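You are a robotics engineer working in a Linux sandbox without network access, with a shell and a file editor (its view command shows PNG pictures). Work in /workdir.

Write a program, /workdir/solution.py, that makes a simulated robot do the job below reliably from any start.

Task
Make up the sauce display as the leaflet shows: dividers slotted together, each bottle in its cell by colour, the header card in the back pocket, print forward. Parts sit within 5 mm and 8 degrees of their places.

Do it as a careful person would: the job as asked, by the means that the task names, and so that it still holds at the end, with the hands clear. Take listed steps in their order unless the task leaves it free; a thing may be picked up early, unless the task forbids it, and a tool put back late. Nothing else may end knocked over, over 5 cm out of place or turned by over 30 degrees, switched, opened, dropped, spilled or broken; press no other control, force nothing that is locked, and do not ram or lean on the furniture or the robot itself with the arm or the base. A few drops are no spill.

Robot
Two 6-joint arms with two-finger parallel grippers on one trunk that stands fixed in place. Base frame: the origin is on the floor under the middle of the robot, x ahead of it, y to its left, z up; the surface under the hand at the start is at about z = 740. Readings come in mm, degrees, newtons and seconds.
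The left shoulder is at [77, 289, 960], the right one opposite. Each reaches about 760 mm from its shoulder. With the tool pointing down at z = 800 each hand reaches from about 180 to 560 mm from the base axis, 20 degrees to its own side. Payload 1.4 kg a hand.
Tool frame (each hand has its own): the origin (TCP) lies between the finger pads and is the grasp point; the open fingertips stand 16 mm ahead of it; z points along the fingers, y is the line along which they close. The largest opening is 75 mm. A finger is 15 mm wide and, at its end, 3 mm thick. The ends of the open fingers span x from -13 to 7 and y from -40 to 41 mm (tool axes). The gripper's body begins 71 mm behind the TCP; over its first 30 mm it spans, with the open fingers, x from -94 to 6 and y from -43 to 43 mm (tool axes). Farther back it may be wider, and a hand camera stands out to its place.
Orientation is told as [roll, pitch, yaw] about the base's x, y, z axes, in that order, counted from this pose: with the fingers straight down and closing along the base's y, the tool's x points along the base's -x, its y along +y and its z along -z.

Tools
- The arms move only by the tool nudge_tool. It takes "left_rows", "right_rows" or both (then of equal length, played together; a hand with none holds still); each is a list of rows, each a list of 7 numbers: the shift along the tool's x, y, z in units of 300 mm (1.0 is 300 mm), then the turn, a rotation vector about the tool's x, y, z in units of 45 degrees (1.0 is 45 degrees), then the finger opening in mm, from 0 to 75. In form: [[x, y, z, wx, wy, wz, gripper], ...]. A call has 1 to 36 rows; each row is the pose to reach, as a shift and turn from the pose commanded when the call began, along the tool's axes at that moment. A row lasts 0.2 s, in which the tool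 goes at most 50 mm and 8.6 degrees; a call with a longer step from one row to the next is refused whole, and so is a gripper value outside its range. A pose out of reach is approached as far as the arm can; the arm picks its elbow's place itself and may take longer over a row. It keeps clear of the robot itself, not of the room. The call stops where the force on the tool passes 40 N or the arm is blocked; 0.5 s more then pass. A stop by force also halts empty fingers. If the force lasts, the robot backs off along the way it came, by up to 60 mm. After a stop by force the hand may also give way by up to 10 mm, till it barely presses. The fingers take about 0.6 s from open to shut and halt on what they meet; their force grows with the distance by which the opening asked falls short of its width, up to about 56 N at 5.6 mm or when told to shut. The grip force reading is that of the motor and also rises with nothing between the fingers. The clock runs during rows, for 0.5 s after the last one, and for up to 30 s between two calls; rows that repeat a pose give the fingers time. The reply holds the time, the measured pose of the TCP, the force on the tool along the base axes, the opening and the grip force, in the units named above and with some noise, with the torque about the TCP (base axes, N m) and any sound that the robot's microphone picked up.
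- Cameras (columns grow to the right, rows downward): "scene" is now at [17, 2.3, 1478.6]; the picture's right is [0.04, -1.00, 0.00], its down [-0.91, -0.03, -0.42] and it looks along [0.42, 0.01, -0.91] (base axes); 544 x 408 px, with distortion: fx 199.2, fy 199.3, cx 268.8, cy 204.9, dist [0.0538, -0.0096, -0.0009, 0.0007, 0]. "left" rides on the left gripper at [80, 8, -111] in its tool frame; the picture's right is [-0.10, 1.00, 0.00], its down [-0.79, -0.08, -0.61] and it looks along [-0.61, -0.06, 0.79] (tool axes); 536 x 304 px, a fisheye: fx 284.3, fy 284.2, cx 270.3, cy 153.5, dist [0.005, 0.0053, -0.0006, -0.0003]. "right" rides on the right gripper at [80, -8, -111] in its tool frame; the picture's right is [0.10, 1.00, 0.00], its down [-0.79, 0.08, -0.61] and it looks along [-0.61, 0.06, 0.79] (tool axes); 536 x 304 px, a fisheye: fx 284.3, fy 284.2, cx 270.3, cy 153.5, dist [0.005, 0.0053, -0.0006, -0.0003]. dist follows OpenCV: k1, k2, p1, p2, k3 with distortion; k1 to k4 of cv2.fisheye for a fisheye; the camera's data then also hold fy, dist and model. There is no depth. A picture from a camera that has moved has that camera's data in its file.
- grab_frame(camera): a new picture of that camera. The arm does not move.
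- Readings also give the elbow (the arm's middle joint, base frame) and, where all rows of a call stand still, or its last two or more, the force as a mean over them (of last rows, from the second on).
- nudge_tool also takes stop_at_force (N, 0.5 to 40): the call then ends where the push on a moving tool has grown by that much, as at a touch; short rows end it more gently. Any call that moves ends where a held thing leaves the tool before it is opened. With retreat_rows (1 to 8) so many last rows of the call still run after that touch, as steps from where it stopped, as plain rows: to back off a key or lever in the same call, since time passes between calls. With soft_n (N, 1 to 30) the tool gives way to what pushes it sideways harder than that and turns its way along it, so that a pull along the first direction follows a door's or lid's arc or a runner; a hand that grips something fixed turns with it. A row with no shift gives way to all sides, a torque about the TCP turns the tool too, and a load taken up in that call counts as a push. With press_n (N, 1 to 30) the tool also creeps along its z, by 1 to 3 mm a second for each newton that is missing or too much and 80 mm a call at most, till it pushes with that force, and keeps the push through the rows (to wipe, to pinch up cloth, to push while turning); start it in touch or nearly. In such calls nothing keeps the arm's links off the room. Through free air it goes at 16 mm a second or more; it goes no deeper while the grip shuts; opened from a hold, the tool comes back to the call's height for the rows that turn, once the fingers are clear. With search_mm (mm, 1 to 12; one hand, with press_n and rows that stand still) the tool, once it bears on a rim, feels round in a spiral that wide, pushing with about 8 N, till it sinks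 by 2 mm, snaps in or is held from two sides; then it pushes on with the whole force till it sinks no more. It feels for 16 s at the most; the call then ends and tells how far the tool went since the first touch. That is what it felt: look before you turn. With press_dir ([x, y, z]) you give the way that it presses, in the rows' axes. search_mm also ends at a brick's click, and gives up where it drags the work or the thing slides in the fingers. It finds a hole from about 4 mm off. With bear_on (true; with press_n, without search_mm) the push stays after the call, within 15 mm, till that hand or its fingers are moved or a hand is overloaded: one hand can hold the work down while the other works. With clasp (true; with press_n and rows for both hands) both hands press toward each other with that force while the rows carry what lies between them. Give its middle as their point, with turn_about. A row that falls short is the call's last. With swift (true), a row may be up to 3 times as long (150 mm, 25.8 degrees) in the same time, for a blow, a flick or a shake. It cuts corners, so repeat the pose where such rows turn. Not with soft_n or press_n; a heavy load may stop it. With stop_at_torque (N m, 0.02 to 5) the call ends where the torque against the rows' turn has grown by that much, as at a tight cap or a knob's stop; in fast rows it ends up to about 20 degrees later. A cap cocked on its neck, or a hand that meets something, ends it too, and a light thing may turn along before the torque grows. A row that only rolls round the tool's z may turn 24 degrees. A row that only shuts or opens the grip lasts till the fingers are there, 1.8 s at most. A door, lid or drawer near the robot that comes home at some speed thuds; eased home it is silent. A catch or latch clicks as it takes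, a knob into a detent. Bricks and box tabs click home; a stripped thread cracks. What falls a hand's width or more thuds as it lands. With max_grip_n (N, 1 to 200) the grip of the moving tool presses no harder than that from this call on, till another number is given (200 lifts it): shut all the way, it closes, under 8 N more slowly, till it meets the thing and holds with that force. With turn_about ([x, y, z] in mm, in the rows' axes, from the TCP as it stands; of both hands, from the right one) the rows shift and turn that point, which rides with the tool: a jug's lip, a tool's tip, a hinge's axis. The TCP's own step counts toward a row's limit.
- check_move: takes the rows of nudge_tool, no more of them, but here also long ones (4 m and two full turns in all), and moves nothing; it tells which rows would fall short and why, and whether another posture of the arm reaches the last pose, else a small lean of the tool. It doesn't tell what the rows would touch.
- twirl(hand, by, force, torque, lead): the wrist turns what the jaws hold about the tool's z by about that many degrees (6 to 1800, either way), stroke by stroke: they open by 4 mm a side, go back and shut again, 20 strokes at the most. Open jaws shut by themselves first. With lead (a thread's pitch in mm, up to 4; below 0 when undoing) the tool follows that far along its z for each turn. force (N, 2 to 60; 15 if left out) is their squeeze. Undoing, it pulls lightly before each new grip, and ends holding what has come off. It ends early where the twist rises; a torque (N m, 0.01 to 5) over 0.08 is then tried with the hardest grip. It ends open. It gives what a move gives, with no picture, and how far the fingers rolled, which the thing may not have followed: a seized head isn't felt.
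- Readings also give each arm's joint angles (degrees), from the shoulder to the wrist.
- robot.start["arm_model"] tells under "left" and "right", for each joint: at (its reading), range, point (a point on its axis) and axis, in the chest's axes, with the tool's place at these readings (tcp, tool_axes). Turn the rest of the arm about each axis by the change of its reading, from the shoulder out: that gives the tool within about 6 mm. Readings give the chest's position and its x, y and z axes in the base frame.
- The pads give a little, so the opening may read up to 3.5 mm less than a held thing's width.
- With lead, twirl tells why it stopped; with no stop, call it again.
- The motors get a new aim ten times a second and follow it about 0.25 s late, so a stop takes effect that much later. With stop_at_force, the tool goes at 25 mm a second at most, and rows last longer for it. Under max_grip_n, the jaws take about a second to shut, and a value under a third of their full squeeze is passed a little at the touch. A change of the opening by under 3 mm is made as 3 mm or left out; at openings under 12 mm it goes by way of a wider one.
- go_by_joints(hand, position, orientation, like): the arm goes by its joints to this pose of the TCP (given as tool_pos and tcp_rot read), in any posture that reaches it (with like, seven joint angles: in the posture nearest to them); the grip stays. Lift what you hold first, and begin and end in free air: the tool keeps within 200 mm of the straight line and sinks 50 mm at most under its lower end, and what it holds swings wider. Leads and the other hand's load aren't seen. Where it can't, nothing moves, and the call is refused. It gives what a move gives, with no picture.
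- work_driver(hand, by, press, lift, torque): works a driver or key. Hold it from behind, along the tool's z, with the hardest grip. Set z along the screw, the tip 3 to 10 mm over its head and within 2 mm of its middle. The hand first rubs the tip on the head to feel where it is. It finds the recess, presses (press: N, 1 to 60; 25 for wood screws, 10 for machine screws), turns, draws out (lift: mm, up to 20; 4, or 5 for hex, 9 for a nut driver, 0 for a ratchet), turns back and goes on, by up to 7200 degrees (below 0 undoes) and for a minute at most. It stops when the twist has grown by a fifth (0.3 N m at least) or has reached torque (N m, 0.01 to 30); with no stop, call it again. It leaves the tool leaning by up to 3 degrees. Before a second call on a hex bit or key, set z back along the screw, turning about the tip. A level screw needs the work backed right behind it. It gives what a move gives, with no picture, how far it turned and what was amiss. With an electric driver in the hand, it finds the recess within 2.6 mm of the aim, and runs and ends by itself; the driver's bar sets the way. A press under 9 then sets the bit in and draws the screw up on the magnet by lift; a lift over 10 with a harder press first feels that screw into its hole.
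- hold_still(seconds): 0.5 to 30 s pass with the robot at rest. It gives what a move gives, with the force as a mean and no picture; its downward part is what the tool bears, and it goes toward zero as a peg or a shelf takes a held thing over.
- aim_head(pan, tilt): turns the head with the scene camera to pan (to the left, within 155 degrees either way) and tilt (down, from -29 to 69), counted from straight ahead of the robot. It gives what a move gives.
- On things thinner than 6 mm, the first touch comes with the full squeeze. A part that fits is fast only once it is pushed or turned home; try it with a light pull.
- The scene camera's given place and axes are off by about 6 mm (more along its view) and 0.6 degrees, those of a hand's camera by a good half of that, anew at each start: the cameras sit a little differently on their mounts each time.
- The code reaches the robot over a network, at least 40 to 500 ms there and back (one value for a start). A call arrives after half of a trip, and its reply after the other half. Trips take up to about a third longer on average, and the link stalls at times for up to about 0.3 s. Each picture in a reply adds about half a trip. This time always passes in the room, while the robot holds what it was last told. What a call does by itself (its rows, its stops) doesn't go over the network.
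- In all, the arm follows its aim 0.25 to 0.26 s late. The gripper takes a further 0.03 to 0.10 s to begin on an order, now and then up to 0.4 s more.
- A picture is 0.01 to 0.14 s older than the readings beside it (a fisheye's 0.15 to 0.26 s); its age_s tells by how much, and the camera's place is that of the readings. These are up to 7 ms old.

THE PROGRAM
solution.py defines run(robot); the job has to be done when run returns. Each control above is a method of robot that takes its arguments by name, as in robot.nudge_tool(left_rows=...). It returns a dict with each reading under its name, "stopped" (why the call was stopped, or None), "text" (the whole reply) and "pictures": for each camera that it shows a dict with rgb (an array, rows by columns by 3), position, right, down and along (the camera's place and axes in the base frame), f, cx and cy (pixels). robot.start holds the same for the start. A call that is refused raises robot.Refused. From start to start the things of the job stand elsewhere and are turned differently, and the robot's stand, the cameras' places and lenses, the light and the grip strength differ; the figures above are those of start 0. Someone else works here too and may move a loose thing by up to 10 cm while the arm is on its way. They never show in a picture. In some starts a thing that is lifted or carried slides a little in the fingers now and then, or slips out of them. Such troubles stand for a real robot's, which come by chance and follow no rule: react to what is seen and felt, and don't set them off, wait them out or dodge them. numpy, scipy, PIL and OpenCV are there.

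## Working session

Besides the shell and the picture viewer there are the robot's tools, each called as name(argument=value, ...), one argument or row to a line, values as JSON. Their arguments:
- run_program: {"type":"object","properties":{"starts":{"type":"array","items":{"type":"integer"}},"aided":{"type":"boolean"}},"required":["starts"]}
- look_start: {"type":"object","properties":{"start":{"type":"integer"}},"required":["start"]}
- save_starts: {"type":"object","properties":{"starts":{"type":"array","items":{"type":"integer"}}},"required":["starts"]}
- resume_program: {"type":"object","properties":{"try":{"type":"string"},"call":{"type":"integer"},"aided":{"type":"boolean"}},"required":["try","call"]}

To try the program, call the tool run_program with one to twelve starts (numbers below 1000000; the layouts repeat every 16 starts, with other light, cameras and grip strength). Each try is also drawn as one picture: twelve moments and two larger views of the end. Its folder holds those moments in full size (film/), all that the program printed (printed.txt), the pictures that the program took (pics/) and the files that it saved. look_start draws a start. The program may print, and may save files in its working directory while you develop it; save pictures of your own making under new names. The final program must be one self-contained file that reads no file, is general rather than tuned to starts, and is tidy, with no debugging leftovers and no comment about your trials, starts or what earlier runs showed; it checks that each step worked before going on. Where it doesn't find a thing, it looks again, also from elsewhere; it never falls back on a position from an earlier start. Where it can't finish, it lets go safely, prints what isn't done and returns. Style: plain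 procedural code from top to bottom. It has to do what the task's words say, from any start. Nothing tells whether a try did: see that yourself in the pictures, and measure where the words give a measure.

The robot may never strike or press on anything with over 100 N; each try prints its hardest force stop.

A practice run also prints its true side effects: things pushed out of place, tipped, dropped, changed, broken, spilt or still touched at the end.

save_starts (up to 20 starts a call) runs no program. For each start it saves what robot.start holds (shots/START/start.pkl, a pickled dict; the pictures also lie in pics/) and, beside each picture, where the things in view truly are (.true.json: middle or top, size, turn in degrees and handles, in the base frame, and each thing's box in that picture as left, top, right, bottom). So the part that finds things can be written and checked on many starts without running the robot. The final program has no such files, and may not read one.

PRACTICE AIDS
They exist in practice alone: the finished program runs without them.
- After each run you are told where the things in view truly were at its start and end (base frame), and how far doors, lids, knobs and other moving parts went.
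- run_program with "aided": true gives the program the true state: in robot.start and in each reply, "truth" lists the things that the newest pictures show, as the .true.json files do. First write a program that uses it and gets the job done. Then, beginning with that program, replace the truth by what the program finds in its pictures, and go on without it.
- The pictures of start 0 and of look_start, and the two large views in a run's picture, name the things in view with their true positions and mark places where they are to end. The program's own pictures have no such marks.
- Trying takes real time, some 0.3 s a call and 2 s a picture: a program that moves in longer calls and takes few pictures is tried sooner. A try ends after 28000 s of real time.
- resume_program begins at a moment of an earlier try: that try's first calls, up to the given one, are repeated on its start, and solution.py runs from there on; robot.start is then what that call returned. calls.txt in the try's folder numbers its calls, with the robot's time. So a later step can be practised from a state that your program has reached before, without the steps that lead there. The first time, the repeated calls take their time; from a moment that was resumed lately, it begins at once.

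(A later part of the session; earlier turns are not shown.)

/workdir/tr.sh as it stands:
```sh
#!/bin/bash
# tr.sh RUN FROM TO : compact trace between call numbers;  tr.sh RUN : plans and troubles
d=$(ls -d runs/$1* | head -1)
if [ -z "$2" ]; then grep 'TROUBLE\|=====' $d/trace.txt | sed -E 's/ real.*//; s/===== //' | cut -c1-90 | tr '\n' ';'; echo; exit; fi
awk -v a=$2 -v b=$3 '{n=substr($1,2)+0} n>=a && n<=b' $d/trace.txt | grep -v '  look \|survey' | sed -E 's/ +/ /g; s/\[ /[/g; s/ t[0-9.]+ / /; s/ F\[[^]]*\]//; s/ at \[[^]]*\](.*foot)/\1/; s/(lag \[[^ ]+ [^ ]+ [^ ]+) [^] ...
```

```bash
cd /workdir; cat src/g_station.py src/h_plan.py
```

```text
# ---------------------------------------------------------------- getting to know the station

def head_pictures(job):
    """The head camera's picture as it stands, then with the head turned this way and that."""
    yield grab(job, "scene")
    for pan, tilt in ((0, 55), (25, 50), (-25, 50)):
        take_readings(job, job.robot.aim_head(pan=pan, tilt=tilt))
        yield grab(job, "scene")


def find_station(job):
    for picture in head_pictures(job):
        job.base = search_station(job, picture)
        camera = place_scene_camera(job, picture)
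        if camera is not None:
            tray = given_camera(picture) @ inv(camera)
            job.base = inv(shift(*tray[:2, 3], BENCH_Z) @ turn("z", np.degrees(np.arctan2(tray[1, 0], tray[0, 0]))))
            return
    raise Trouble("the tray is not to be seen")


def free_arms(job):
    return [arm for arm in job.arms.values() if not arm.load]


def survey(job):
    """Parks the arms and finds the bottles that are still to go in."""
    for arm in job.arms.values():
        travel(job, arm, parked(arm))
    job.parts = [part for part in job.parts if not is_bottle(part) or part.settled and in_tray(part.pose)]
    left = {colour: 2 * LEAFLET_ROW.count(colour) - sum(part.kind == colour for part in job.parts) for colour in LEAFLET_ROW}
    best = []
    for picture in head_pictures(job):
        camera = place_scene_camera(job, picture)
        if camera is not None:
            best = max(best, find_bottles(job, picture, camera, left), key=len)
            if len(best) == sum(left.values()):
                break
    job.parts += best


def viewpoint(arm, target, azimuth, distance, height, aside, tilt):
    """The tool pose whose camera has the target beside the fingers, seen along the azimuth."""
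    side = SIDE[arm.hand]
    tool = pointing(-side * (azimuth - aside), tilt)
    eye = apply(shift(*target[:2]) @ turn("z", -side * azimuth), (-distance, 0, height))
    return shift(*(eye - (tool @ arm.mount)[:3, 3])) @ tool


def calibrate(job, arm):
    """Shows the hand's camera its fingers and the station, from several sides."""
    cover, sure = spread([2.2, 2.2, 4.2, 0.3, 0.3, 0.3], arm.mount), 0
    for opening, stance in ((75, (25, 240, 340, 0, 25)), (30, (50, 260, 290, 30, 35)), (55, (70, 250, 260, 0, 45)),
                            (75, (20, 230, 270, 25, 15)), (40, (35, 300, 220, 0, 60))):
        pose = viewpoint(arm, (0, 40 * SIDE[arm.hand]), *stance)
        if strain(job, arm, [pose], 75, obstacles(job, arm)) < 2:
            arm.opening = opening
            travel(job, arm, joints_at(job, arm, pose))
            picture = grab(job, arm.hand)
            cover = fit_mount(arm, picture, cover)
            sure += place_hand(job, arm, picture).sure
    travel(job, arm, parked(arm))
    if sure < 2 or cover[1, 1] > 1.5:
        raise Trouble(f"the {arm.hand} hand's camera does not make out its fingers and the tray")


def in_view(job, arm, tool, opening, part, hiding):
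    """The share of a part's outline that the arm's camera would see from this tool pose."""
    camera, points = tool @ arm.mount, edge_points(solids_of([part]))[::6]
    hiding = hiding + STATION + placed(gripper(opening), tool)
    return (in_picture(arm.lens, project(arm.lens, camera, points)) & in_sight(hiding, camera, points)).mean()


def viewpoints(job, arm, part, around, hiding):
    """The postures from which the arm's camera sees the part, the best first."""
    options = []
    for azimuth, distance, aside, height in product((20, 35, 50, 65, 80), (210, 250, 300, 360), (-35, 35), (90, 170)):
        pose = viewpoint(arm, part.pose[:3, 3], azimuth, distance, height + 0.6 * distance, aside, 30)
        cost = strain(job, arm, [pose], 75, around) + abs(azimuth - 60) / 60 + distance / 200 + height / 300
        if cost < np.inf:
            options.append((cost - 3 * in_view(job, arm, pose, 75, part, hiding), joints_at(job, arm, pose)))
    return [joints for _, joints in sorted(options, key=lambda option: option[0])]


def look_round(job, part, guesses):
    """Looks for the part from several places, with whichever hand is free. True if it is near one of the guesses."""
    pose = guesses[0][0]
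    for arm in sorted(free_arms(job), key=lambda arm: -SIDE[arm.hand] * pose[1, 3]):
        arm.opening = 75
        for joints in viewpoints(job, arm, new_part(part.kind, pose), obstacles(job, arm), solids_of(all_but(job, part)))[:7:6]:
            travel(job, arm, joints)
            if locate(job, [look(job, arm)], part, guesses):
                return True
        travel(job, arm, parked(arm))
    return False


# ---------------------------------------------------------------- choosing how to take a part

# For each kind of part: its width in the fingers, their opening before and after, the turns that leave it
# the same, the grip (N) and the height to lift it with, how far it may slide in the fingers, the arm's lag that
# tells that it bears on something, the height over its seat at which it enters the tray, and the holds on it,
# each with a measure of how little it is liked. Its course lists stops on the way in, from the lowest up: height,
# shift to the back, and, for the left arm, shift to the left, tilt and swing.
# A divider passes the tray's rim swung a little aside, which makes it shorter than the tray. The header card
# dips its near corner in front of the pocket's tall back wall, leans on that wall, enters, and then slides
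# to the pocket's near end, which makes room for the far corner.
FIRM_GRIP = 30
BOARD = dict(width=3.0, opening=30, let_go=18, turns=(0, 180), skews=(0,), grip=FIRM_GRIP, lift=32, slide=12, yields=7.0)
HANDLING = {
    "long divider": SimpleNamespace(**BOARD, entry=RIM - FLOOR, course=((12, 0, 0, 0, 0), (42, -18, 0, 0, 10)), holds=[
        (shift(0, PITCH * k, 59) @ pointing(90, tilt), (k + 2) / 3 + abs(tilt - 25) / 100)
        for k, least in ((-2, 15), (-1, 25)) for tilt in range(least, 46, 5)]),
    "short divider": SimpleNamespace(**BOARD, entry=DIVIDER_H, course=((26, 0, 0, 0, 0), (43, 0, 0, 0, -15)), holds=[
        (shift(0, -30, 59) @ pointing(90, tilt), abs(tilt - 28) / 100) for tilt in range(10, 53, 6)]),
    "header card": SimpleNamespace(
        width=3.0, opening=50, let_go=24, turns=(0,), skews=range(0, 25, 4), grip=10, lift=80, slide=np.inf, yields=12.0,
        entry=POCKET_RIM - FLOOR + 8,
        course=((14, 0, 0, 0, 0), (32, 0, 2.5, -4, 0), (48, 1.5, 2.5, -4, 0), (49, 1.5, 2.5, -4, 0), (51, 2.5, -5, -4, 0),
                (61, 3, -5, -4, 0), (62, 3, -5, -4, 0), (63.5, -2, -5, -4, 0)),
        holds=[(shift(0, -s * 80, CARD_H - 28) @ pointing(90 * s, tilt), tilt / 300)
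               for s in (-1, 1) for tilt in (45, 55, 65, 72, 77, 81, 85, 89)])}
HANDLING.update(dict.fromkeys(LEAFLET_ROW, SimpleNamespace(
    width=24.7, opening=62, let_go=40, turns=range(-90, 91, 15), skews=(0,), grip=FIRM_GRIP, lift=25, slide=7, yields=2.0,
    entry=DIVIDER_H, course=((0, 0, 0, 0, 0),), holds=[
        (shift(z=105) @ pointing(0, tilt), abs(tilt - 25) / 100) for tilt in (15, 25, 32, 39, 46, 53)])))
STAND_OFF, HOVER = 60, 26
GOOD_ENOUGH = 3.2               # the cost of a plan under which no bottle is set aside for it


def opening_for(part):
    return HANDLING[part.kind].let_go if in_tray(part.pose) else HANDLING[part.kind].opening


def entry_height(kind, seat):
    """The height over a seat, in the tray or outside it, under which a part may meet something."""
    return HANDLING[kind].entry if in_tray(seat) else HANDLING[kind].lift - 12


def over(arm, kind, seat, rise):
    """Where a part should be on its way in, at a height over its seat."""
    heights, *columns = np.transpose(HANDLING[kind].course) * in_tray(seat)
    back, aside, tilt, swing = (np.interp(rise, heights, column) for column in columns)
    side = SIDE[arm.hand]
    return displaced(seat, np.array([back, aside * side, rise, tilt * side, 0, swing * side]))


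def hovering(arm, kind, seat):
    return over(arm, kind, seat, entry_height(kind, seat) + HOVER)


def grasp_pose(part, hold, angle, skew):
    """The tool at its hold on the part, which is turned by an angle that leaves it the same.
    A skew swings the fingers round, to reach farther."""
    grasp = part.pose @ turn("z", angle) @ hold
    return motion(np.r_[0, 0, 0, 0, 0, -skew * np.sign(grasp[1, 2])], apply(grasp, (0, 0, -10))) @ grasp


def best_seat(job, arm, kind, seat, hold, around):
    """The least strain of setting a part in, and its seat turned to suit."""
    options = []
    for angle in HANDLING[kind].turns:
        turned = seat @ turn("z", angle)
        poses = [turned, shift(z=45) @ turned, hovering(arm, kind, turned)]
        options.append((strain(job, arm, [pose @ hold for pose in poses], HANDLING[kind].let_go, around), turned))
    return min(options, key=lambda option: option[0])


def ways_to_take(job, arm, part, hold, around):
    """The plans for taking the part by this hold. After a mishap chance has a say, so that another is tried."""
    way, plans = HANDLING[part.kind], []
    for angle, skew in product(way.turns, way.skews):
        grasp = grasp_pose(part, hold, angle, skew)
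        cost = strain(job, arm, [grasp, shift(z=way.lift + 5) @ grasp, grasp @ shift(z=-STAND_OFF)], opening_for(part), around)
        cost += skew / 20 + job.dice.uniform(0, 0.3 * job.mishaps)
        plans.append(SimpleNamespace(cost=cost, arm=arm, part=part, hold=hold, angle=angle, skew=skew))
    return plans


def choose(job, parts, seat):
    """The part, arm and hold that get one of these like parts to the seat with the least strain."""
    plans = [SimpleNamespace(cost=np.inf)]
    for arm, (hold, dislike) in product(free_arms(job), HANDLING[parts[0].kind].holds):
        placing, turned = best_seat(job, arm, parts[0].kind, seat, hold, obstacles(job, arm))
        for part in parts if placing < np.inf else []:
            side = SIDE[arm.hand]
            crossing = 4 * (part.pose[1, 3] * seat[1, 3] < -100) + (part.pose[1, 3] * side < -50) + (seat[1, 3] * side < -10) / 4
            for plan in ways_to_take(job, arm, part, hold, obstacles(job, arm, part)):
                plan.cost, plan.seat = plan.cost + placing + dislike + crossing, turned
                plans.append(plan)
    return min(plans, key=lambda plan: plan.cost)


def second_hand(job, plan):
    """The other hand's plan for the header card's far end. Held askew by one hand, the card binds in its deep stand."""
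    arm = job.arms[OTHER[plan.arm.hand]]
    holds = [hold for hold, _ in HANDLING[plan.part.kind].holds if hold[1, 3] != plan.hold[1, 3]]
    aid = min((p for hold in holds for p in ways_to_take(job, arm, plan.part, hold, obstacles(job, arm, plan.part))), key=lambda p: p.cost)
    if aid.cost == np.inf:
        raise Trouble("the second hand does not reach the card")
    return aid


def clearing_plan(job, parts, seat, cost):
    """The plan that sets aside one of the bottles that are in the way, or None if that gains little."""
    def cost_without(bottles):
        return choose(SimpleNamespace(**{**vars(job), "parts": all_but(job, *bottles)}), parts, seat).cost

    hindering = [other for other in all_but(job, *parts) if is_bottle(other) and not other.done]
    least = cost_without(hindering)
    if not least < cost - 1:
        return None
    for other in sorted(hindering, key=lambda other: -min(norm((other.pose - part.pose)[:2, 3]) for part in parts)):
        rest = [bottle for bottle in hindering if bottle is not other]
        if cost_without(rest) < min(cost - 1, max(least + 0.7, GOOD_ENOUGH)):
            hindering = rest
    for other in hindering:
        spots = np.array([(x, y * np.sign(other.pose[1, 3])) for x in range(-160, 41, 20) for y in range(200, 421, 20)])
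        room = cdist(spots, edge_points(STATION + solids_of(job.parts))[:, :2]).min(1)
        for spot in spots[np.argsort(-room)[:13:4]]:
            plan = choose(job, [other], shift(*spot))
            if plan.cost < GOOD_ENOUGH:
                return plan
    return None


def watch(job, helper, plan):
    """Brings the free hand to where its camera sees the part go in, clear of the working arm."""
    around, kind = obstacles(job, helper), plan.part.kind
    hover = hovering(plan.arm, kind, plan.seat)
    work = [grasp_pose(plan.part, plan.hold, plan.angle, plan.skew), plan.seat @ plan.hold, hover @ plan.hold]
    midway = shift(*(plan.seat - plan.part.pose)[:3, 3] / 2) @ plan.part.pose
    spots = [shift(z=rise) @ pose for pose in (plan.part.pose, midway, plan.seat) for rise in (0, 60, 120)]
    around.balls = np.vstack([arm_balls(job, plan.arm, joints_at(job, plan.arm, pose), 75) for pose in work]
                             + [part_balls(kind, pose) for pose in spots])
    around.berth += 22
    hiding = solids_of(all_but(job, plan.part)) + placed(gripper(HANDLING[kind].width), hover @ plan.hold)
    for joints in viewpoints(job, helper, new_part(kind, shift(z=-10) @ hover), around, hiding)[:1]:
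        helper.opening = 75
        travel(job, helper, joints)
```

```bash
cd /workdir; cat src/i_job.py
```

```text
# ---------------------------------------------------------------- taking a part and setting it in

# Where to aim, across and along the part, from one try at setting it in to the next.
NUDGES = [(0, 0), (0, 0), (1.2, 1.8), (-1.2, -1.8), (-1.2, 1.8), (1.2, -1.8), (0, 3), (0, -3)]


def both_views(job, arm):
    return [look(job, arm), look(job, job.arms[OTHER[arm.hand]])]


def waiting_guesses(part):
    """Where a part may be that waits on the bench, or in its stand, which leaves it room to lean."""
    if is_bottle(part):
        return [(part.pose, spread([12, 12, 0.7, 0.3, 0.3, 0.01]))]
    leaning = [part.pose @ turn("y", lean) for lean in (0, 3, -3, 6, -6)]
    return [(part.pose, spread([0.7, 4, 0.7, 0.3, 0.7, 0.3], part.pose))] + [(pose, spread([1.5, 6, 1, 0.5, 2, 0.7], pose)) for pose in leaning]


def sight_load(job, arm, views):
    """Measures how the part sits in the fingers, where it may have slid down. Gives by how much it has."""
    part, tool = arm.load, tool_pose(job, arm)
    carry = lever(pivot_of(part) - tool[:3, 3])
    guesses = [(part.pose, [1.5, 0.7, 1.5, 0.5, 1.5, 0.5]), (part.pose, [5, 0.7, 5, 0.5, 5, 0.5])]
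    guesses += [(shift(z=-slid) @ tool @ arm.first_grip, [4, 1, 4, 3, 4, 3]) for slid in (0, 7, 14, 21)]
    locate(job, views, part, [(pose, carry @ (spread(sigmas, tool) + tool_doubt(job, arm)) @ carry.T) for pose, sigmas in guesses])
    arm.grip = inv(tool) @ part.pose
    return inv(arm.grip)[2, 3] - inv(arm.first_grip)[2, 3]


def close_in(job, plan):
    """Brings the open fingers round the part, looking at it on the way."""
    arm, part = plan.arm, plan.part
    arm.opening = opening_for(part)
    travel(job, arm, joints_at(job, arm, grasp_pose(part, plan.hold, plan.angle, plan.skew) @ shift(z=-STAND_OFF)))
    for back in (34, 14, 6, 0):
        if back > 10:
            if not any(locate(job, [look(job, a)], part, waiting_guesses(part)) for a in (arm, job.arms[OTHER[arm.hand]])) and not part.confirmed:
                raise Trouble("the part is not where it was")
        ease(job, arm, grasp_pose(part, plan.hold, plan.angle, plan.skew) @ shift(z=-back))


def hand_over(job, plan, aid):
    """Both hands bring the card near the tray, where the first can turn square to it. Then the second lets go."""
    near = new_part(plan.part.kind, shift(16, 0, 84) @ plan.seat)
    goals = [(plan.arm, near.pose @ plan.hold), (aid.arm, grasp_pose(near, aid.hold, 0, aid.skew))]
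    for stages_left in (3, 2, 1):
        glide(job, [(arm, step_to(job, arm, goal) / stages_left) for arm, goal in goals], 12)
    set_fingers(job, plan.arm, 0, max_grip_n=FIRM_GRIP)
    set_fingers(job, aid.arm, HANDLING[near.kind].opening)
    ease(job, aid.arm, tool_pose(job, aid.arm) @ shift(z=-75))
    watch(job, aid.arm, plan)


def take(job, plan):
    """Grips the part, lifts it clear, and checks that it is held well."""
    arm, part, way = plan.arm, plan.part, HANDLING[plan.part.kind]
    plans = [plan, second_hand(job, plan)] if part.kind == "header card" else [plan]
    arms = [each.arm for each in plans]
    for each in plans:
        close_in(job, each)
    for each in plans:
        set_fingers(job, each.arm, 0, max_grip_n=way.grip)
        if not way.width - 2 < each.arm.gap < way.width + 5 + each.skew:
            raise Trouble("the fingers missed the part")
    part.origin, gripped = part.pose @ turn("z", plan.angle), tool_pose(job, arm)
    rise_by(job, way.lift, *arms)
    if max(a.aim[2, 3] - a.reading[2, 3] for a in arms) > 28:
        rise_by(job, gripped[2, 3] - tool_pose(job, arm)[2, 3] - 5, *arms)
        raise Trouble("the part binds where it stands")
    off = difference(np.eye(4), inv(gripped) @ part.origin @ plan.hold)
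    arm.grip = arm.first_grip = displaced(np.eye(4), off * (1, 0, 1, 0, 1, 0)) @ inv(plan.hold)
    arm.load, part.pose, part.settled, part.confirmed = part, tool_pose(job, arm) @ arm.grip, False, False
    if len(plans) > 1:
        hand_over(job, *plans)
    if sight_load(job, arm, both_views(job, arm)) > way.slide:
        raise Trouble("the part has slid in the fingers")
    short = part.origin[2, 3] + way.lift - edge_points(solids_of([part]))[:, 2].min()
    if short > 8 and not is_bottle(part):
        rise_by(job, short, arm)


def show_load(job, arm, seat):
    """Holds the part in front of the tray, where the other hand's camera sees it past its shut fingers."""
    helper, around, options = job.arms[OTHER[arm.hand]], obstacles(job, arm), []
    for x, y, z in product((-112, -135), range(-80, 81, 20), (28, 42, 56)):
        part = new_part(arm.load.kind, shift(x, y - seat[1, 3], z) @ seat)
        tool = part.pose @ inv(arm.grip)
        seen = in_view(job, helper, tool_pose(job, helper), helper.gap, part, placed(gripper(arm.gap), tool))
        options.append((strain(job, arm, [tool], arm.gap, around) - 4 * seen, tool))
    cost, tool = min(options, key=lambda option: option[0])
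    if cost < np.inf:
        travel(job, arm, joints_at(job, arm, tool))
        sight_load(job, arm, both_views(job, arm))


def cell_offset(job, seat, views):
    """Measures the dividers round a cell, which have some play, and gives the way from the seat to the cell's middle."""
    dividers = [part for part in job.parts if part.done and not is_bottle(part)]
    for part in dividers:
        if part.kind == "long divider":
            locate(job, views, part, [(part.seat, spread([0.8, 0.8, 0.1, 0.1, 0.8, 0.4], part.seat))])
        elif abs(part.seat[1, 3] - seat[1, 3]) < PITCH:
            swings = (difference(part.seat, part.pose)[5], 0, 7, -7, 14, -14)
            locate(job, views, part, [(part.seat @ turn("z", a), spread([0.8, 0.7, 0.1, 0.3, 0.8, 3], part.seat)) for a in swings])
    ways = np.vstack([np.eye(3)[:2], -np.eye(3)[:2]])
    return cast(STATION + solids_of(dividers), np.array([*seat[:2, 3], RIM - 2]), ways)[0] @ ways / 2


def lower(job, arm, seat, nudge):
    """Lowers the part in small steps until it is down or bears on something; True if it is in its seat.
    Each step steers it back to its course, but a board only until the tray guides it."""
    part, way, entry = arm.load, HANDLING[arm.load.kind], entry_height(arm.load.kind, seat)
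    guided, looks, stops = min(entry, RIM - FLOOR) - 2, [entry + 14, np.inf], [-9] + [stop[0] for stop in way.course if stop[0]]
    goal, offset, stuck = tool_pose(job, arm), np.zeros(3), False
    for _ in range(45):
        if looks and part.pose[2, 3] - seat[2, 3] < looks[-1]:
            views = both_views(job, arm)
            sight_load(job, arm, views)
            offset = seat[:3, :2] @ nudge + (cell_offset(job, seat, views) if is_bottle(part) and in_tray(seat) else 0)
            looks.pop()
        rise, start = part.pose[2, 3] - seat[2, 3], tool_pose(job, arm)
        if rise < 1.2 or stuck and arm.reading[2, 3] - arm.aim[2, 3] > way.yields + 5 * (3 < rise < guided - 20):
            break
        aside = norm((over(arm, part.kind, seat, rise) - part.pose)[:2, 3] + offset[:2])
        drop = 2 if entry + 1 < rise < entry + 9 and aside > 1.2 else min(rise + 1.5, 5.5 if rise > 36 or rise < 12 else 9)
        if in_tray(seat) and rise - drop < stops[-1]:
            drop = rise - stops.pop()
        if rise < guided and not is_bottle(part) or stuck and rise < entry + 1:
            start = shift(z=start[2, 3] - goal[2, 3]) @ goal
        goal = shift(*offset * np.interp(rise, (guided - 30, guided - 6), (0, 1))) @ over(arm, part.kind, seat, rise - drop) @ inv(arm.grip)
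        glide(job, [(arm, difference(reading_for(job, arm, start), reading_for(job, arm, goal)))], 8)
        stuck = drop >= 2 and part.pose[2, 3] - seat[2, 3] > rise - drop / 2
    if (4 if is_bottle(part) else -9) < part.pose[2, 3] - seat[2, 3] < guided - 20:
        sight_load(job, arm, both_views(job, arm))
    return part.pose[2, 3] - seat[2, 3] <= 4


def set_in(job, arm, seat):
    part, hover = arm.load, hovering(arm, arm.load.kind, seat)
    for nudge in NUDGES:
        if norm((part.pose - seat)[:2, 3]) > 12 or part.pose[2, 3] > hover[2, 3] - HOVER:
            if not free_arms(job) and not is_bottle(part) and in_tray(seat):
                show_load(job, arm, seat)
            travel(job, arm, joints_at(job, arm, hover @ inv(arm.grip)))
        if lower(job, arm, seat, nudge):
            return
        rise_by(job, hover[2, 3] + 10 - part.pose[2, 3], arm)
    raise Trouble("the part does not go in")


def let_go(job, arm):
    part, arm.load = arm.load, None
    part.settled = True
    set_fingers(job, arm, HANDLING[part.kind].let_go)
    rise_by(job, 40, arm)


def seated_doubt(seat):
    return spread([2, 2, 1, 1.5, 1.5, 1], seat)


def is_seated(job, part, seat):
    """After mishaps, less is asked: at last no more than the task does."""
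    middle = shift(z=HEIGHTS[part.kind] / 2)
    off = difference(seat @ middle, part.pose @ middle)
    return norm(off[:2]) < (3.4 + 0.4 * job.mishaps if in_tray(seat) else 12) and off[2] < 4 and norm(off[3:5]) < 7


def deliver(job, plan):
    """Sets the held part in and checks it. The long divider can't stand alone, so its hand stays until a short one crosses it."""
    arm, helper, part = plan.arm, job.arms[OTHER[plan.arm.hand]], plan.part
    set_in(job, arm, plan.seat)
    if part.kind != "long divider":
        let_go(job, arm)
    if helper.load and part.kind == "short divider":
        let_go(job, helper)
    guesses = [(part.pose, seated_doubt(plan.seat))]
    if not locate(job, both_views(job, arm), part, guesses):
        look_round(job, part, guesses)
    if not is_seated(job, part, plan.seat):
        raise Trouble("the part does not stand in its place")


def carry_out(job, plan):
    job.plan, helper = plan, job.arms[OTHER[plan.arm.hand]]
    if not helper.load:
        watch(job, helper, plan)
    take(job, plan)
    deliver(job, plan)


def put(job, kind, seat):
    """Sets a part of this kind in its seat, after setting aside bottles that are in the way."""
    for _ in range(6):
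        if len(free_arms(job)) == 2:
            survey(job)
        parts = [part for part in job.parts if part.kind == kind and part.settled and not part.done]
        if not parts:
            raise Trouble("no such part is to be seen")
        parts = [part for part in parts if in_tray(part.pose)] or parts
        plan = choose(job, parts, seat)
        clearing = plan.cost > GOOD_ENOUGH and clearing_plan(job, parts, seat, plan.cost)
        if not clearing:
            break
        carry_out(job, clearing)
    if clearing or plan.cost == np.inf:
        raise Trouble("the part is not within reach")
    carry_out(job, plan)


# ---------------------------------------------------------------- after a mishap

def put_back(job, arm):
    set_in(job, arm, arm.load.origin)
    let_go(job, arm)


def free_hands(job):
    """Lifts the empty hands clear, and puts a part that is still held back where it came from.
    The header card stays in the hand, as one hand does not reach its stand."""
    for arm in job.arms.values():
        if arm.load and arm.gap < HANDLING[arm.load.kind].width / 3:
            arm.load = None
        if arm.load:
            set_fingers(job, arm, 0, max_grip_n=FIRM_GRIP)
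    for arm in free_arms(job):
        if arm.opening == 0 or tool_pose(job, arm)[2, 3] < 200:
            set_fingers(job, arm, max(arm.opening, min(arm.gap + 15, 62)))
            rise_by(job, 35, arm)
    for arm in job.arms.values():
        if arm.load and not arm.load.done and arm.load.kind != "header card":
            put_back(job, arm)


def take_stock(job):
    """Finds out where the part that was last handled has got to. True if it has dropped into its seat."""
    part, seat = job.plan.part, job.plan.seat
    if not part.settled and norm((part.pose - seat)[:2, 3]) < 30 and look_round(job, part, [(seat, seated_doubt(seat))]):
        part.settled = True
        return in_tray(seat) and is_seated(job, part, seat)
    if not is_bottle(part) and not part.done:
        part.pose = part.pose if part.settled else part.origin
        part.settled = part.confirmed = look_round(job, part, waiting_guesses(part))
    return False


# ---------------------------------------------------------------- the job

def leaflet_steps():
    """What goes where, in the leaflet's order."""
    steps = [("long divider", 0, 0)] + [("short divider", 0, SLOTS[i]) for i in (0, 3, 1, 2)]
    steps += [(LEAFLET_ROW[i], x, (2 - i) * PITCH) for x in (PITCH / 2, -PITCH / 2) for i in (2, 1, 3, 0, 4)]
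    return steps + [("header card", POCKET_X, 0)]


def seat_of(job, kind, x, y):
    """The place of a part in the tray. The slots go with the long divider, counted from the end that isn't held."""
    if kind == "short divider":
        return shift(x, y * job.lead + job.parts[0].pose[1, 3], FLOOR) @ turn("z", 90)
    return shift(x, y, FLOOR)


def do_step(job, kind, x, y):
    job.plan = None
    for job.mishaps in range(6):
        try:
            if job.mishaps:
                free_hands(job)
            if job.plan and job.plan.arm.load is job.plan.part:
                watch(job, job.arms[OTHER[job.plan.arm.hand]], job.plan)
                deliver(job, job.plan)
            elif not (job.plan and take_stock(job)):
                put(job, kind, seat_of(job, kind, x, y))
            job.plan.part.done, job.plan.part.seat = True, job.plan.seat
            if kind == "long divider":
                job.lead = SIDE[job.plan.arm.hand]
            return
        except Trouble as trouble:
            print(f"{kind}: {trouble}")
    raise Trouble("too many mishaps")


def new_job(robot):
    parts = [new_part("long divider", LONG_STAND), new_part("header card", CARD_STAND)]
    parts += [new_part("short divider", pose) for pose in SHORT_STANDS]
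    arms = {hand: new_arm(hand, robot.start["pictures"][hand]) for hand in SIDE}
    return SimpleNamespace(robot=robot, base=np.eye(4), arms=arms, parts=parts, elbow_room=50, dice=np.random.default_rng(0))


def set_up(job):
    take_readings(job, job.robot.start)
    for arm in job.arms.values():
        arm.aim = arm.reading
        follow(job, arm, [arm.joints, joints_for(arm.hand, shift(z=max(0, 1010 - arm.reading[2, 3])) @ arm.reading), parked(arm)])
    find_station(job)
    survey(job)
    for arm in job.arms.values():
        calibrate(job, arm)


def withdraw(job):
    """Sets down whatever a hand still holds, and parks the arms."""
    for arm in sorted(job.arms.values(), key=lambda arm: bool(arm.load and arm.load.done)):
        try:
            if arm.load and not arm.load.done:
                put_back(job, arm)
        except Trouble:
            lower(job, arm, shift(z=-arm.load.pose[2, 3]) @ arm.load.pose, NUDGES[0])
        if arm.load:
            let_go(job, arm)
        travel(job, arm, parked(arm))


def run(robot):
    job, steps = new_job(robot), leaflet_steps()
    try:
        set_up(job)
        while steps:
            do_step(job, *steps[0])
            steps.pop(0)
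    except Trouble as trouble:
        print(f"Stopped: {trouble}. Not in the tray: {', '.join(kind for kind, _, _ in steps)}")
    try:
        withdraw(job)
    except Trouble as trouble:
        print(f"The hands are not clear: {trouble}")
```

```bash
cd /workdir; cat src/z_dev.py; cat t38.py; cat fin.py
```

```text
# ================= development only =================
import pickle as _pk, time as _tm, os as _os, sys as _sys, traceback as _tb
np.set_printoptions(precision=1, suppress=True, linewidth=200)
_D = SimpleNamespace(log=[], n=0, truth=[], org=None, out=None, job=None, k=0, t0=_tm.time())
def _say(*a):
    print(f"[{_D.n}]", *a, file=_D.out, flush=True)
class _Bot:
    def __init__(s, robot):
        s.r = robot; s.start = robot.start; s.Refused = robot.Refused; s.note(robot.start)
    def note(s, r):
        if r.get("truth"): _D.truth = r["truth"]
        for t in _D.truth:
            if t["name"] == "display tray" and _D.org is None: _D.tray = t
    def __getattr__(s, name):
        def call(**k):
            _D.n += 1
            r = getattr(s.r, name)(**k); s.note(r)
            _D.log.append((_D.n, name, k, {a: ({c: {d: e for d, e in p.items() if d != "rgb"} for c, p in b.items()} if a == "pictures" else b) for a, b in r.items()}))
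            if name == "nudge_tool":
                h = "left" if "left_rows" in k else "right"
                extra = r["text"][:300] if r["stopped"] or "out of reach" in r["text"] else ""
                snd = [v for a, v in r.items() if "sound" in a or "hear" in a]
                _D.last = (h, r, extra, snd)
            return r
        return call
def _true(part):
    best = None
    for t in _D.truth:
        if t["name"].startswith(part.kind) and _D.org is not None:
            d = pivot_of(part) - (np.array(t["centre"]) - _D.org)
            if best is None or norm(d) < norm(best[0]): best = (d, t["tilt"], t["yaw"])
    return "" if best is None else f"est-true {best[0]} tilt {best[1]} yaw {best[2]}"
def _wrap(name, after=None, before=None):
    f = globals()[name]
    def g(*a, **k):
        if before: before(*a, **k)
        r = f(*a, **k)
        if after: after(r, *a, **k)
        return r
    globals()[name] = g
def _fit(r, *a, **k): _D.fit = r
def _play(r, job, moves, **k):
  for arm, aims in moves:
    h, rep, extra, snd = _D.last; h = arm.hand
    _say(f"   {h[0].upper()} n{len(aims)} at {tool_pose(job, arm)[:3, 3]} lag {difference(arm.reading, arm.aim)} F{np.array(rep[h + '_wrist_force'])} gap {arm.gap} t{rep['clock']}", extra, *snd,
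         *([f"foot {arm.load.pose[:3, 3]}"] if arm.load else []))
def _put(job, *a, **k):
    _D.job = job; _D.k += 1
    state = dict(vars(job)); state.pop("robot")
    for arm in job.arms.values(): arm.lens = dict(arm.lens, rgb=arm.lens["rgb"][..., :0])
    _pk.dump((state, _D.org, _D.n, _D.k), open(f"ck_{_D.k:02d}.pkl", "wb"))
    _say(f"===== ck {_D.k} {a[0]} real {_tm.time() - _D.t0:.0f}s")
def _station(r, job):
    for t in _D.truth:
        if t["name"] == "long divider": _D.org = np.array([t["centre"][0] + 130, t["centre"][1], 740.])
    _say("station", inv(job.base)[:3, 3], _D.org)
def _keep(job, view, part, *a, **k):
    _D.snaps.append((_D.n, {c: d for c, d in view.picture.items() if c != "rgb"}, int(view.picture["rgb"].sum()), view.camera, part.kind, part.pose.copy(),
                     [(p.kind, p.pose.copy()) for p in all_but(job, part)], [(h.gap, tool_pose(job, h), h is view.arm) for h in job.arms.values()], a, _D.truth))
_D.snaps = []; _D.np = 0
_wrap("fit_part", before=_keep)
_wrap("fit", _fit); _wrap("play", _play); _wrap("do_step", before=_put); _wrap("find_station", _station)
_wrap("place_hand", lambda r, job, arm, p: _say(f"  look {arm.hand} n{_D.fit.count} sh{_D.fit.share:.2f} step {_D.fit.step}"))
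_D.fits = []
_wrap("fit_part", lambda r, job, view, part, *a, **k: _D.fits.append(f"{view.arm.hand[0].upper() if view.arm else 'S'}{r.count}/{r.share:.2f}"))
def _loc(r, job, views, part, guesses):
    _say(f"  {'cell' if part.done else 'part'} {part.kind} {'' if r else 'NO'} {' '.join(_D.fits)} foot {part.pose[:3, 3]} up {np.degrees(part.pose[:2, 2])} yaw {np.degrees(np.arctan2(part.pose[1, 1], part.pose[0, 1])):.0f}", _true(part)); _D.fits.clear()
_wrap("locate", _loc)
_wrap("sight_load", lambda r, *a: r > 3 and _say(f"  slid {r:.1f}"))
_wrap("cell_offset", lambda r, *a: _say("  offset", r))
_wrap("survey", lambda r, job: _say("survey", *[f"{p.kind[0]}{p.pose[:2, 3].round()}" for p in job.parts if is_bottle(p) and not p.done]))
_wrap("carry_out", before=lambda job, p: _say(f"plan {p.part.kind} {p.arm.hand} cost {p.cost:.2f} hold {p.hold[:3, 3]} tilt {np.degrees(np.arccos(-p.hold[2, 2])):.0f} angle {p.angle} skew {p.skew} part {p.part.pose[:3, 3]} seat {p.seat[:3, 3]}"))
_wrap("calibrate", lambda r, job, arm: _say("mount", difference(new_arm(arm.hand, 0).mount, arm.mount)))
_wrap("second_hand", lambda p, *a: _say(f"aid cost {p.cost:.2f} tilt {np.degrees(np.arccos(-p.hold[2, 2])):.0f} skew {p.skew}"))
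for _n in ("watch", "take", "hand_over", "set_in", "lower", "let_go", "look_round", "put_back", "show_load", "withdraw"):
    _wrap(_n, before=lambda *a, _n=_n, **k: _say("--", _n))
def _photos(job):
    if not _D.truth: return
    for c in ("scene", "left", "right"): grab(job, c)
    _say("TRUTH", " ".join(f"{t['name'][0]}{(np.array(t['centre']) - _D.org).astype(int).tolist()}{'t%d' % t['tilt'] if t['tilt'] > 1 else ''}{'y%d' % t['yaw'] if t['name'] in SHAPES or t['tilt'] > 20 else ''}".replace(" ", "") for t in _D.truth if "bottle" in t["name"] or t["name"] in SHAPES))
_wrap("free_hands", before=_photos); _wrap("withdraw", lambda r, job: _photos(job))
_init = Trouble.__init__
def _trouble(s, *a):
    _init(s, *a); _say("TROUBLE", *a)
Trouble.__init__ = _trouble
_run, _steps = run, leaflet_steps
def run(robot):
    global set_up, new_job, leaflet_steps
    _D.out = open("trace.txt", "w")
    bot = _Bot(robot)
    if _RESUME and robot.start.get("clock", 9) > 1:
        state, _D.org, _D.n, _D.k = _pk.loads(_RESUME[min(_RESUME, key=lambda c: min(norm(np.subtract(c, p)) for p in [q["position"] for q in robot.start["pictures"].values()] + [robot.start.get("left_tool_pos", 0)]))]); _D.k -= 1
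        job = SimpleNamespace(robot=bot, **state)
        job.elbow_room = getattr(job, "elbow_room", 50)
        new_job, set_up, leaflet_steps = (lambda robot: job), (lambda job: 0), (lambda n=sum(p.done for p in job.parts): _steps()[n:])
    if _ONLY: leaflet_steps = lambda: eval(_ONLY, dict(S=_steps()))
    try:
        _run(bot)
    except Exception:
        _say(_tb.format_exc()); print(_tb.format_exc()[-150:])
    finally:
        _pk.dump((_D.snaps, _D.org), open("snaps.pkl", "wb"))
        _say(f"end real {_tm.time() - _D.t0:.0f}s")
        _pk.dump((_D.log, {a: b for a, b in robot.start.items() if a != "pictures"}), open("log.pkl", "wb"))
from dev import *
def ck(run,k):
    d=glob.glob(f'/workdir/runs/{run}*')[0]; state,org,n,_=pickle.load(open(f'{d}/ck_{k:02d}.pkl','rb')); job=SimpleNamespace(**state); job.mishaps=0
    for a in job.arms.values():
        if not a.load: a.joints=parked(a); a.aim=a.reading=link_frames(a.hand,a.joints)[-1]; a.gap=a.opening=75
    return job
if __name__=='__main__':
  for k,y in ((4,-23.7),(5,23.7)):
    job=ck('016_start72',k); seat=shift(0,y,FLOOR)@turn('z',90)
    parts=[p for p in job.parts if p.kind=='short divider' and not p.done]
    nob=SimpleNamespace(**{**vars(job),'parts':[p for p in job.parts if not is_bottle(p)]})
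    for arm in job.arms.values():
        print(k,arm.hand,'seat',[round(best_seat(job,arm,'short divider',seat,h,obstacles(job,arm))[0],1) for h,_ in HANDLING['short divider'].holds])
        for p in parts:
            for j in (job,nob): print('   take',p.pose[:2,3],[round(min(q.cost for q in ways_to_take(j,arm,p,h,obstacles(j,arm,p))),1) for h,_ in HANDLING['short divider'].holds])
# fin.py RUNPREFIX : end errors from the last truth
import pickle,sys,glob,numpy as np
ROW=("red","green","yellow","green","red"); P=47.45
def errors(d):
    L,st=pickle.load(open(d+'/log.pkl','rb')); org=None; 
    import re
    txt=open(d+'/trace.txt').read()
    ck=sorted(glob.glob(d+'/ck_*.pkl'))
    org=pickle.load(open(d+'/snaps.pkl','rb'))[1]+(0.3,0,0)
    T=[r['truth'] for n,name,k,r in L if name=='grab_frame' and k['camera']=='scene' and r.get('truth')][-1]
    places=[('long',0,0,44,90)]+[('short',0,P*k,44,0) for k in(-1.5,-.5,.5,1.5)]+[('header',51.2,0,102,90)]+[(ROW[i],x,(2-i)*P,66,None) for x in(P/2,-P/2) for i in range(5)]
    out=[]
    for k,x,y,z,yaw in places:
        c=[t for t in T if t['name'].startswith(k)]
        if not c: out.append((k,np.full(3,99.),99,0)); continue
        t=min(c,key=lambda t:np.linalg.norm(t['centre']-org-(x,y,z))); e=t['centre']-org-(x,y,z)
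        out.append((k,e,t['tilt'],0 if yaw is None else (t['yaw']-yaw+90)%180-90))
    return out
if __name__=='__main__':
  for pre in sys.argv[1:]:
    for d in sorted(glob.glob(f'runs/{pre}*')):
        try: E=errors(d)
        except Exception as e: print(d,repr(e)); continue
        n=np.array([np.linalg.norm(e[1]) for e in E])
        print(d[5:],'boards %.1f'%n[:6].max(),'yaw %d'%max(abs(e[3]) for e in E),'tilt %d'%max(e[2] for e in E),'bottles',' '.join('%.1f'%x for x in n[6:]))
```

```bash
cd /workdir; for s in 81 88 89 90 94; do ./tr.sh 019_start$s; done; grep -n 'plan \|survey\|TROUBLE' runs/019_start81/trace.txt | cut -c1-220
```

```text
[30] ck 1 long divider;[69] ck 2 short divider;[69] TROUBLE the part is not within reach;[73] TROUBLE the part is not within reach;[77] TROUBLE the part is not within reach;[81] TROUBLE the part is not within reach;[85] TROUBLE the part is not within reach;[89] TROUBLE the part is not within reach;[89] TROUBLE too many mishaps;
[28] ck 1 long divider;[68] ck 2 short divider;[220] ck 3 short divider;[267] ck 4 short divider;[449] TROUBLE the part is not within reach;[501] ck 5 short divider;[547] ck 6 yellow;[590] ck 7 green;[632] ck 8 green;[672] ck 9 red;[713] ck 10 red;[752] ck 11 yellow;[792] ck 12 green;[835] ck 13 green;[874] ck 14 red;[916] ck 15 red;[956] ck 16 header card;
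[30] ck 1 long divider;[70] ck 2 short divider;[176] ck 3 short divider;[222] ck 4 short divider;[283] ck 5 short divider;[358] ck 6 yellow;[400] ck 7 green;[443] ck 8 green;[483] ck 9 red;[523] ck 10 red;[564] ck 11 yellow;[606] ck 12 green;[646] ck 13 green;[687] ck 14 red;[727] ck 15 red;[767] ck 16 header card;[789] TROUBLE the part binds where it stands;[811] TROUBLE no such part is to be seen;[827] TROUBLE no such part is to be seen;[843] TROUBLE no such part is to be seen;[859] TROUBLE no such part is to be seen;[875] TROUBLE no such part is to be seen;[875] TROUBLE too many mishaps;
[30] ck 1 long divider;[70] ck 2 short divider;[111] TROUBLE a move ended early: out of reach;[150] TROUBLE a move ended early: out of reach;[188] TROUBLE a move ended early: out of reach;[227] TROUBLE a move ended early: out of reach;[326] ck 3 short divider;[372] ck 4 short divider;[449] ck 5 short divider;[496] ck 6 yellow;[540] ck 7 green;[581] ck 8 green;[622] ck 9 red;[665] ck 10 red;[708] ck 11 yellow;[748] ck 12 green;[789] ck 13 green;[829] ck 14 red;[870] ck 15 red;[910] ck 16 header card;
[29] ck 1 long divider;[69] ck 2 short divider;[118] ck 3 short divider;[165] ck 4 short divider;[239] ck 5 short divider;[316] ck 6 yellow;[355] ck 7 green;[397] ck 8 green;[410] TROUBLE a move ended early: stopped in row 5 (right hand): the held thing left the t;[457] ck 9 red;[498] ck 10 red;[539] ck 11 yellow;[581] ck 12 green;[625] ck 13 green;[666] ck 14 red;[707] ck 15 red;[748] ck 16 header card;[813] TROUBLE the part does not stand in its place;
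8:[8] survey r[-165. -185.] r[-41. 248.] r[ -9. 163.] r[   2. -202.] g[-160.  294.] g[-151.  218.] g[ -72. -179.] g[  86. -333.] y[112. 316.] y[-115. -297.]
36:[33] survey r[-165. -186.] r[-41. 248.] r[-10. 163.] r[   2. -202.] g[-160.  293.] g[-151.  218.] g[ -72. -179.] g[  86. -333.] y[112. 316.] y[-115. -297.]
37:[33] plan long divider left cost 1.09 hold [  0.  -94.8  59. ] tilt 15 angle 180 skew 0 part [-130.    0.    6.] seat [0.  0.  9.5]
86:[69] TROUBLE the part is not within reach
89:[73] TROUBLE the part is not within reach
92:[77] TROUBLE the part is not within reach
95:[81] TROUBLE the part is not within reach
98:[85] TROUBLE the part is not within reach
101:[89] TROUBLE the part is not within reach
102:[89] TROUBLE too many mishaps
```

```bash
cd /workdir; W=200 ./tr.sh 019_start89 770 830
```

```text
[770] plan  left cost 2.06 hold [0. 80. 157.] tilt 89 angle 0 skew 8 part [125. 0. 6.] seat [51.2 0. 9.5]
[770] -- watch
[771] R n20 at [-27.1 -195.3 295.6] lag [2.9 0.8 -1.2] gap 75.0 
[771] -- take
[771] aid cost 1.35 tilt 77 skew 16
[772] L n31 at [119.3 142. 164. ] lag [-1.3 -2.4 0.] gap 51.3 
[773] part  L91/0.60 L91/0.60 L91/0.34 L92/0.04 L91/0.19 L93/0.01 foot [125. -0.8 6. ] up [-0.1 -0. ] yaw 90 e [-0.1 -0.8 0.5] tilt 0 yaw -90.0
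[774] L n4 at [119.6 112.6 165.5] lag [0.4 -2.1 -1.8] gap 51.3 
[775] part  L93/0.69 L93/0.69 L92/0.35 L93/0.05 L82/0.12 L93/0.05 foot [124.9 -0.6 6. ] up [0.2 -0. ] yaw 90 e [0.1 -0.6 0.5] tilt 0 yaw -90.0
[776] L n3 at [125.2 92.6 163.7] lag [-0.2 -1.3 -2.4] gap 51.3 
[777] L n3 at [126.1 86.3 161.8] lag [-0.7 -2.2 -1.] gap 51.3 
[778] L n3 at [126.2 79.5 161.8] lag [-0.3 -2.1 0.3] gap 51.3 
[779] R n18 at [112.2 -134.6 180.5] lag [0. -2.6 -4.1] gap 51.3 
[780] part  R55/0.67 R55/0.73 foot [124.6 0.5 5.9] up [0.4 -0. ] yaw 90 e [0.2 0.5 0.4] tilt 0 yaw -90.0
[781] R n4 at [119.2 -115.5 168. ] lag [0.2 1.1 -1.6] gap 51.3 
[782] part  R65/0.82 foot [124.5 3.1 5.9] up [0.3 -0. ] yaw 90 e [-0.1 3. 0.4] tilt 0 yaw -90.0
[783] R n4 at [123.9 -90.2 168.7] lag [0.5 0.9 -4.3] gap 51.3 
[784] R n3 at [126.3 -83.1 163.8] lag [0.5 1. -4.] gap 51.3 
[785] R n3 at [127.6 -77.6 161.4] lag [0.8 1.2 -2.5] gap 51.3 
[786] L n2 at [121.5 78.5 162.7] lag [4.5 -1.2 -0.6] gap 5.4 
[787] R n2 at [122.8 -75.1 158.6] lag [5.6 -1.3 0.4] gap 14.1 
[788] L n10 at [121.2 80.8 169. ] lag [0.4 -1.9 78.1] gap 9.3 
[788] R n10 at [122. -79.2 167.7] lag [0.1 3.9 75.8] gap 16.1 
[789] L n10 at [125. 80.9 209.3] lag [-3.6 -0.4 -46.5] gap 6.6 
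[789] R n10 at [126.4 -74. 207.8] lag [-3.9 -5.1 -46.7] gap 13.7 
[789] TROUBLE the part binds where it stands
[792] TRUTH l[1,0,44]y-90 s[1,71,44]y1 s[0,24,44]y-2 s[0,-71,44]y1 s[0,-23,44]y1 h[123,3,148]y-90 r[-21,93,66] r[25,94,66] g[-22,47,66] g[25,45,66] y[24,1,66] y[-21,-1,66] g[26,-45,66] g[-23,-47,66] r
[793] L n2 at [126.1 83.2 177.3] lag [-4.9 -2.4 -14.5] gap 21.8 
[794] L n7 at [129.2 85.7 205.8] lag [-3.1 -2.6 11.4] gap 21.8 
[795] R n2 at [122. -79.6 166.5] lag [-0. 0.4 -5.2] gap 24.8 
[796] R n6 at [121.8 -80.5 199.8] lag [0.3 0.9 6.7] gap 24.8 
[796] -- look_round
[797] L n4 at [129.2 85.8 229.8] lag [-0.6 -0.2 6.7] gap 74.7 
[798] L n19 at [40.7 199.2 215.9] lag [-1.5 -0.5 0.9] gap 74.7 
[799] part  NO L134/0.37 L137/0.44 L134/0.42 L141/0.33 L133/0.39 L142/0.19 foot [124.5 3.1 5.9] up [0.3 -0. ] yaw 90 e [-5.1 -3. -48.6] tilt 4 yaw -94.0
[800] L n6 at [-6.9 171.3 291.5] lag [-1.5 -1.2 5.3] gap 74.7 
[801] part  NO L173/0.32 L173/0.37 L173/0.34 L174/0.37 L173/0.45 L178/0.34 foot [124.5 3.1 5.9] up [0.3 -0. ] yaw 90 e [-5.1 -3. -48.6] tilt 4 yaw -94.0
[802] L n26 at [-317.1 580.8 282.4] lag [-0.4 -1.1 -1.9] gap 74.7 
[803] R n7 at [72.6 -83. 317.6] lag [-1.1 0.6 3.4] gap 74.8 
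[804] R n16 at [84.3 -148.8 186.9] lag [-1.2 0.7 -2.7] gap 74.8 
[805] part  NO R172/0.12 R171/0.10 R169/0.09 R176/0.07 R156/0.08 R181/0.12 foot [124.5 3.1 5.9] up [0.3 -0. ] yaw 90 e [-104.1 13. 68.4] tilt 108 yaw -97.0
[806] R n7 at [6.1 -160.9 291.7] lag [-1.6 -0.2 2.7] gap 74.8 
[807] part  NO R206/0.05 R206/0.05 R205/0.10 R206/0.08 R200/0.04 R205/0.04 foot [124.5 3.1 5.9] up [0.3 -0. ] yaw 90 e [-104.1 13. 68.4] tilt 108 yaw -97.0
[808] R n22 at [-311.8 -478. 278.5] lag [-1.3 2. -0.7] gap 74.8 
[809] L n3 at [-317.6 580.7 282.2] lag [-0. -1. -1.7] gap 74.7 
[810] R n3 at [-311.8 -478. 278.5] lag [-1.3 2. -0.7] gap 74.8 
[811] TROUBLE no such part is to be seen
[814] TRUTH l[1,0,44]y-90 s[1,71,44]y1 s[0,24,44]y-2 s[0,-71,44]y1 s[0,-23,44]y1 h[229,-10,30]t108y-97 r[-21,93,66] r[25,94,66] g[-22,47,66] g[25,45,66] y[24,1,66] y[-21,-1,66] g[26,-45,66] g[-23,-47,
[814] -- look_round
[815] L n26 at [38.4 200.5 219.3] lag [0.9 -1.8 -2.5] gap 74.7 
[816] part  NO L170/0.06 L166/0.04 L162/0.14 L167/0.24 L156/0.15 L168/0.04 foot [124.5 3.1 5.9] up [0.3 -0. ] yaw 90 e [-104.1 13. 68.4] tilt 108 yaw -97.0
[817] L n6 at [-7.9 168.9 292.1] lag [-0.5 1.2 4.7] gap 74.7 
[818] part  NO L201/0.04 L200/0.05 L199/0.05 L204/0.04 L196/0.06 L209/0.06 foot [124.5 3.1 5.9] up [0.3 -0. ] yaw 90 e [-104.1 13. 68.4] tilt 108 yaw -97.0
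[819] L n26 at [-317.5 580.8 282. ] lag [-0.2 -1.1 -1.5] gap 74.7 
[820] R n26 at [82.1 -149.8 186.9] lag [1. 1.7 -2.5] gap 74.8 
[821] part  NO R176/0.09 R176/0.11 R166/0.10 R179/0.06 R155/0.06 R184/0.12 foot [124.5 3.1 5.9] up [0.3 -0. ] yaw 90 e [-104.1 13. 68.4] tilt 108 yaw -97.0
[822] R n7 at [6.2 -162.6 292.6] lag [-1.8 1.5 1.7] gap 74.8 
[823] part  NO R206/0.05 R205/0.05 R206/0.08 R205/0.07 R200/0.06 R204/0.05 foot [124.5 3.1 5.9] up [0.3 -0. ] yaw 90 e [-104.1 13. 68.4] tilt 108 yaw -97.0
[824] R n22 at [-312.3 -476.9 278.7] lag [-0.9 0.9 -0.9] gap 74.8 
[825] L n3 at [-317.9 580.7 281.8] lag [0.2 -1. -1.3] gap 74.7 
[826] R n3 at [-312.3 -476.9 278.7] lag [-0.9 0.9 -0.9] gap 74.8 
[827] TROUBLE no such part is to be seen
[830] TRUTH l[1,0,44]y-90 s[1,71,44]y1 s[0,24,44]y-2 s[0,-71,44]y1 s[0,-23,44]y1 h[229,-10,30]t108y-97 r[-21,93,66] r[25,94,66] g[-22,47,66] g[25,45,66] y[24,1,66] y[-21,-1,66] g[26,-45,66] g[-23,-47,
[830] -- look_round
```

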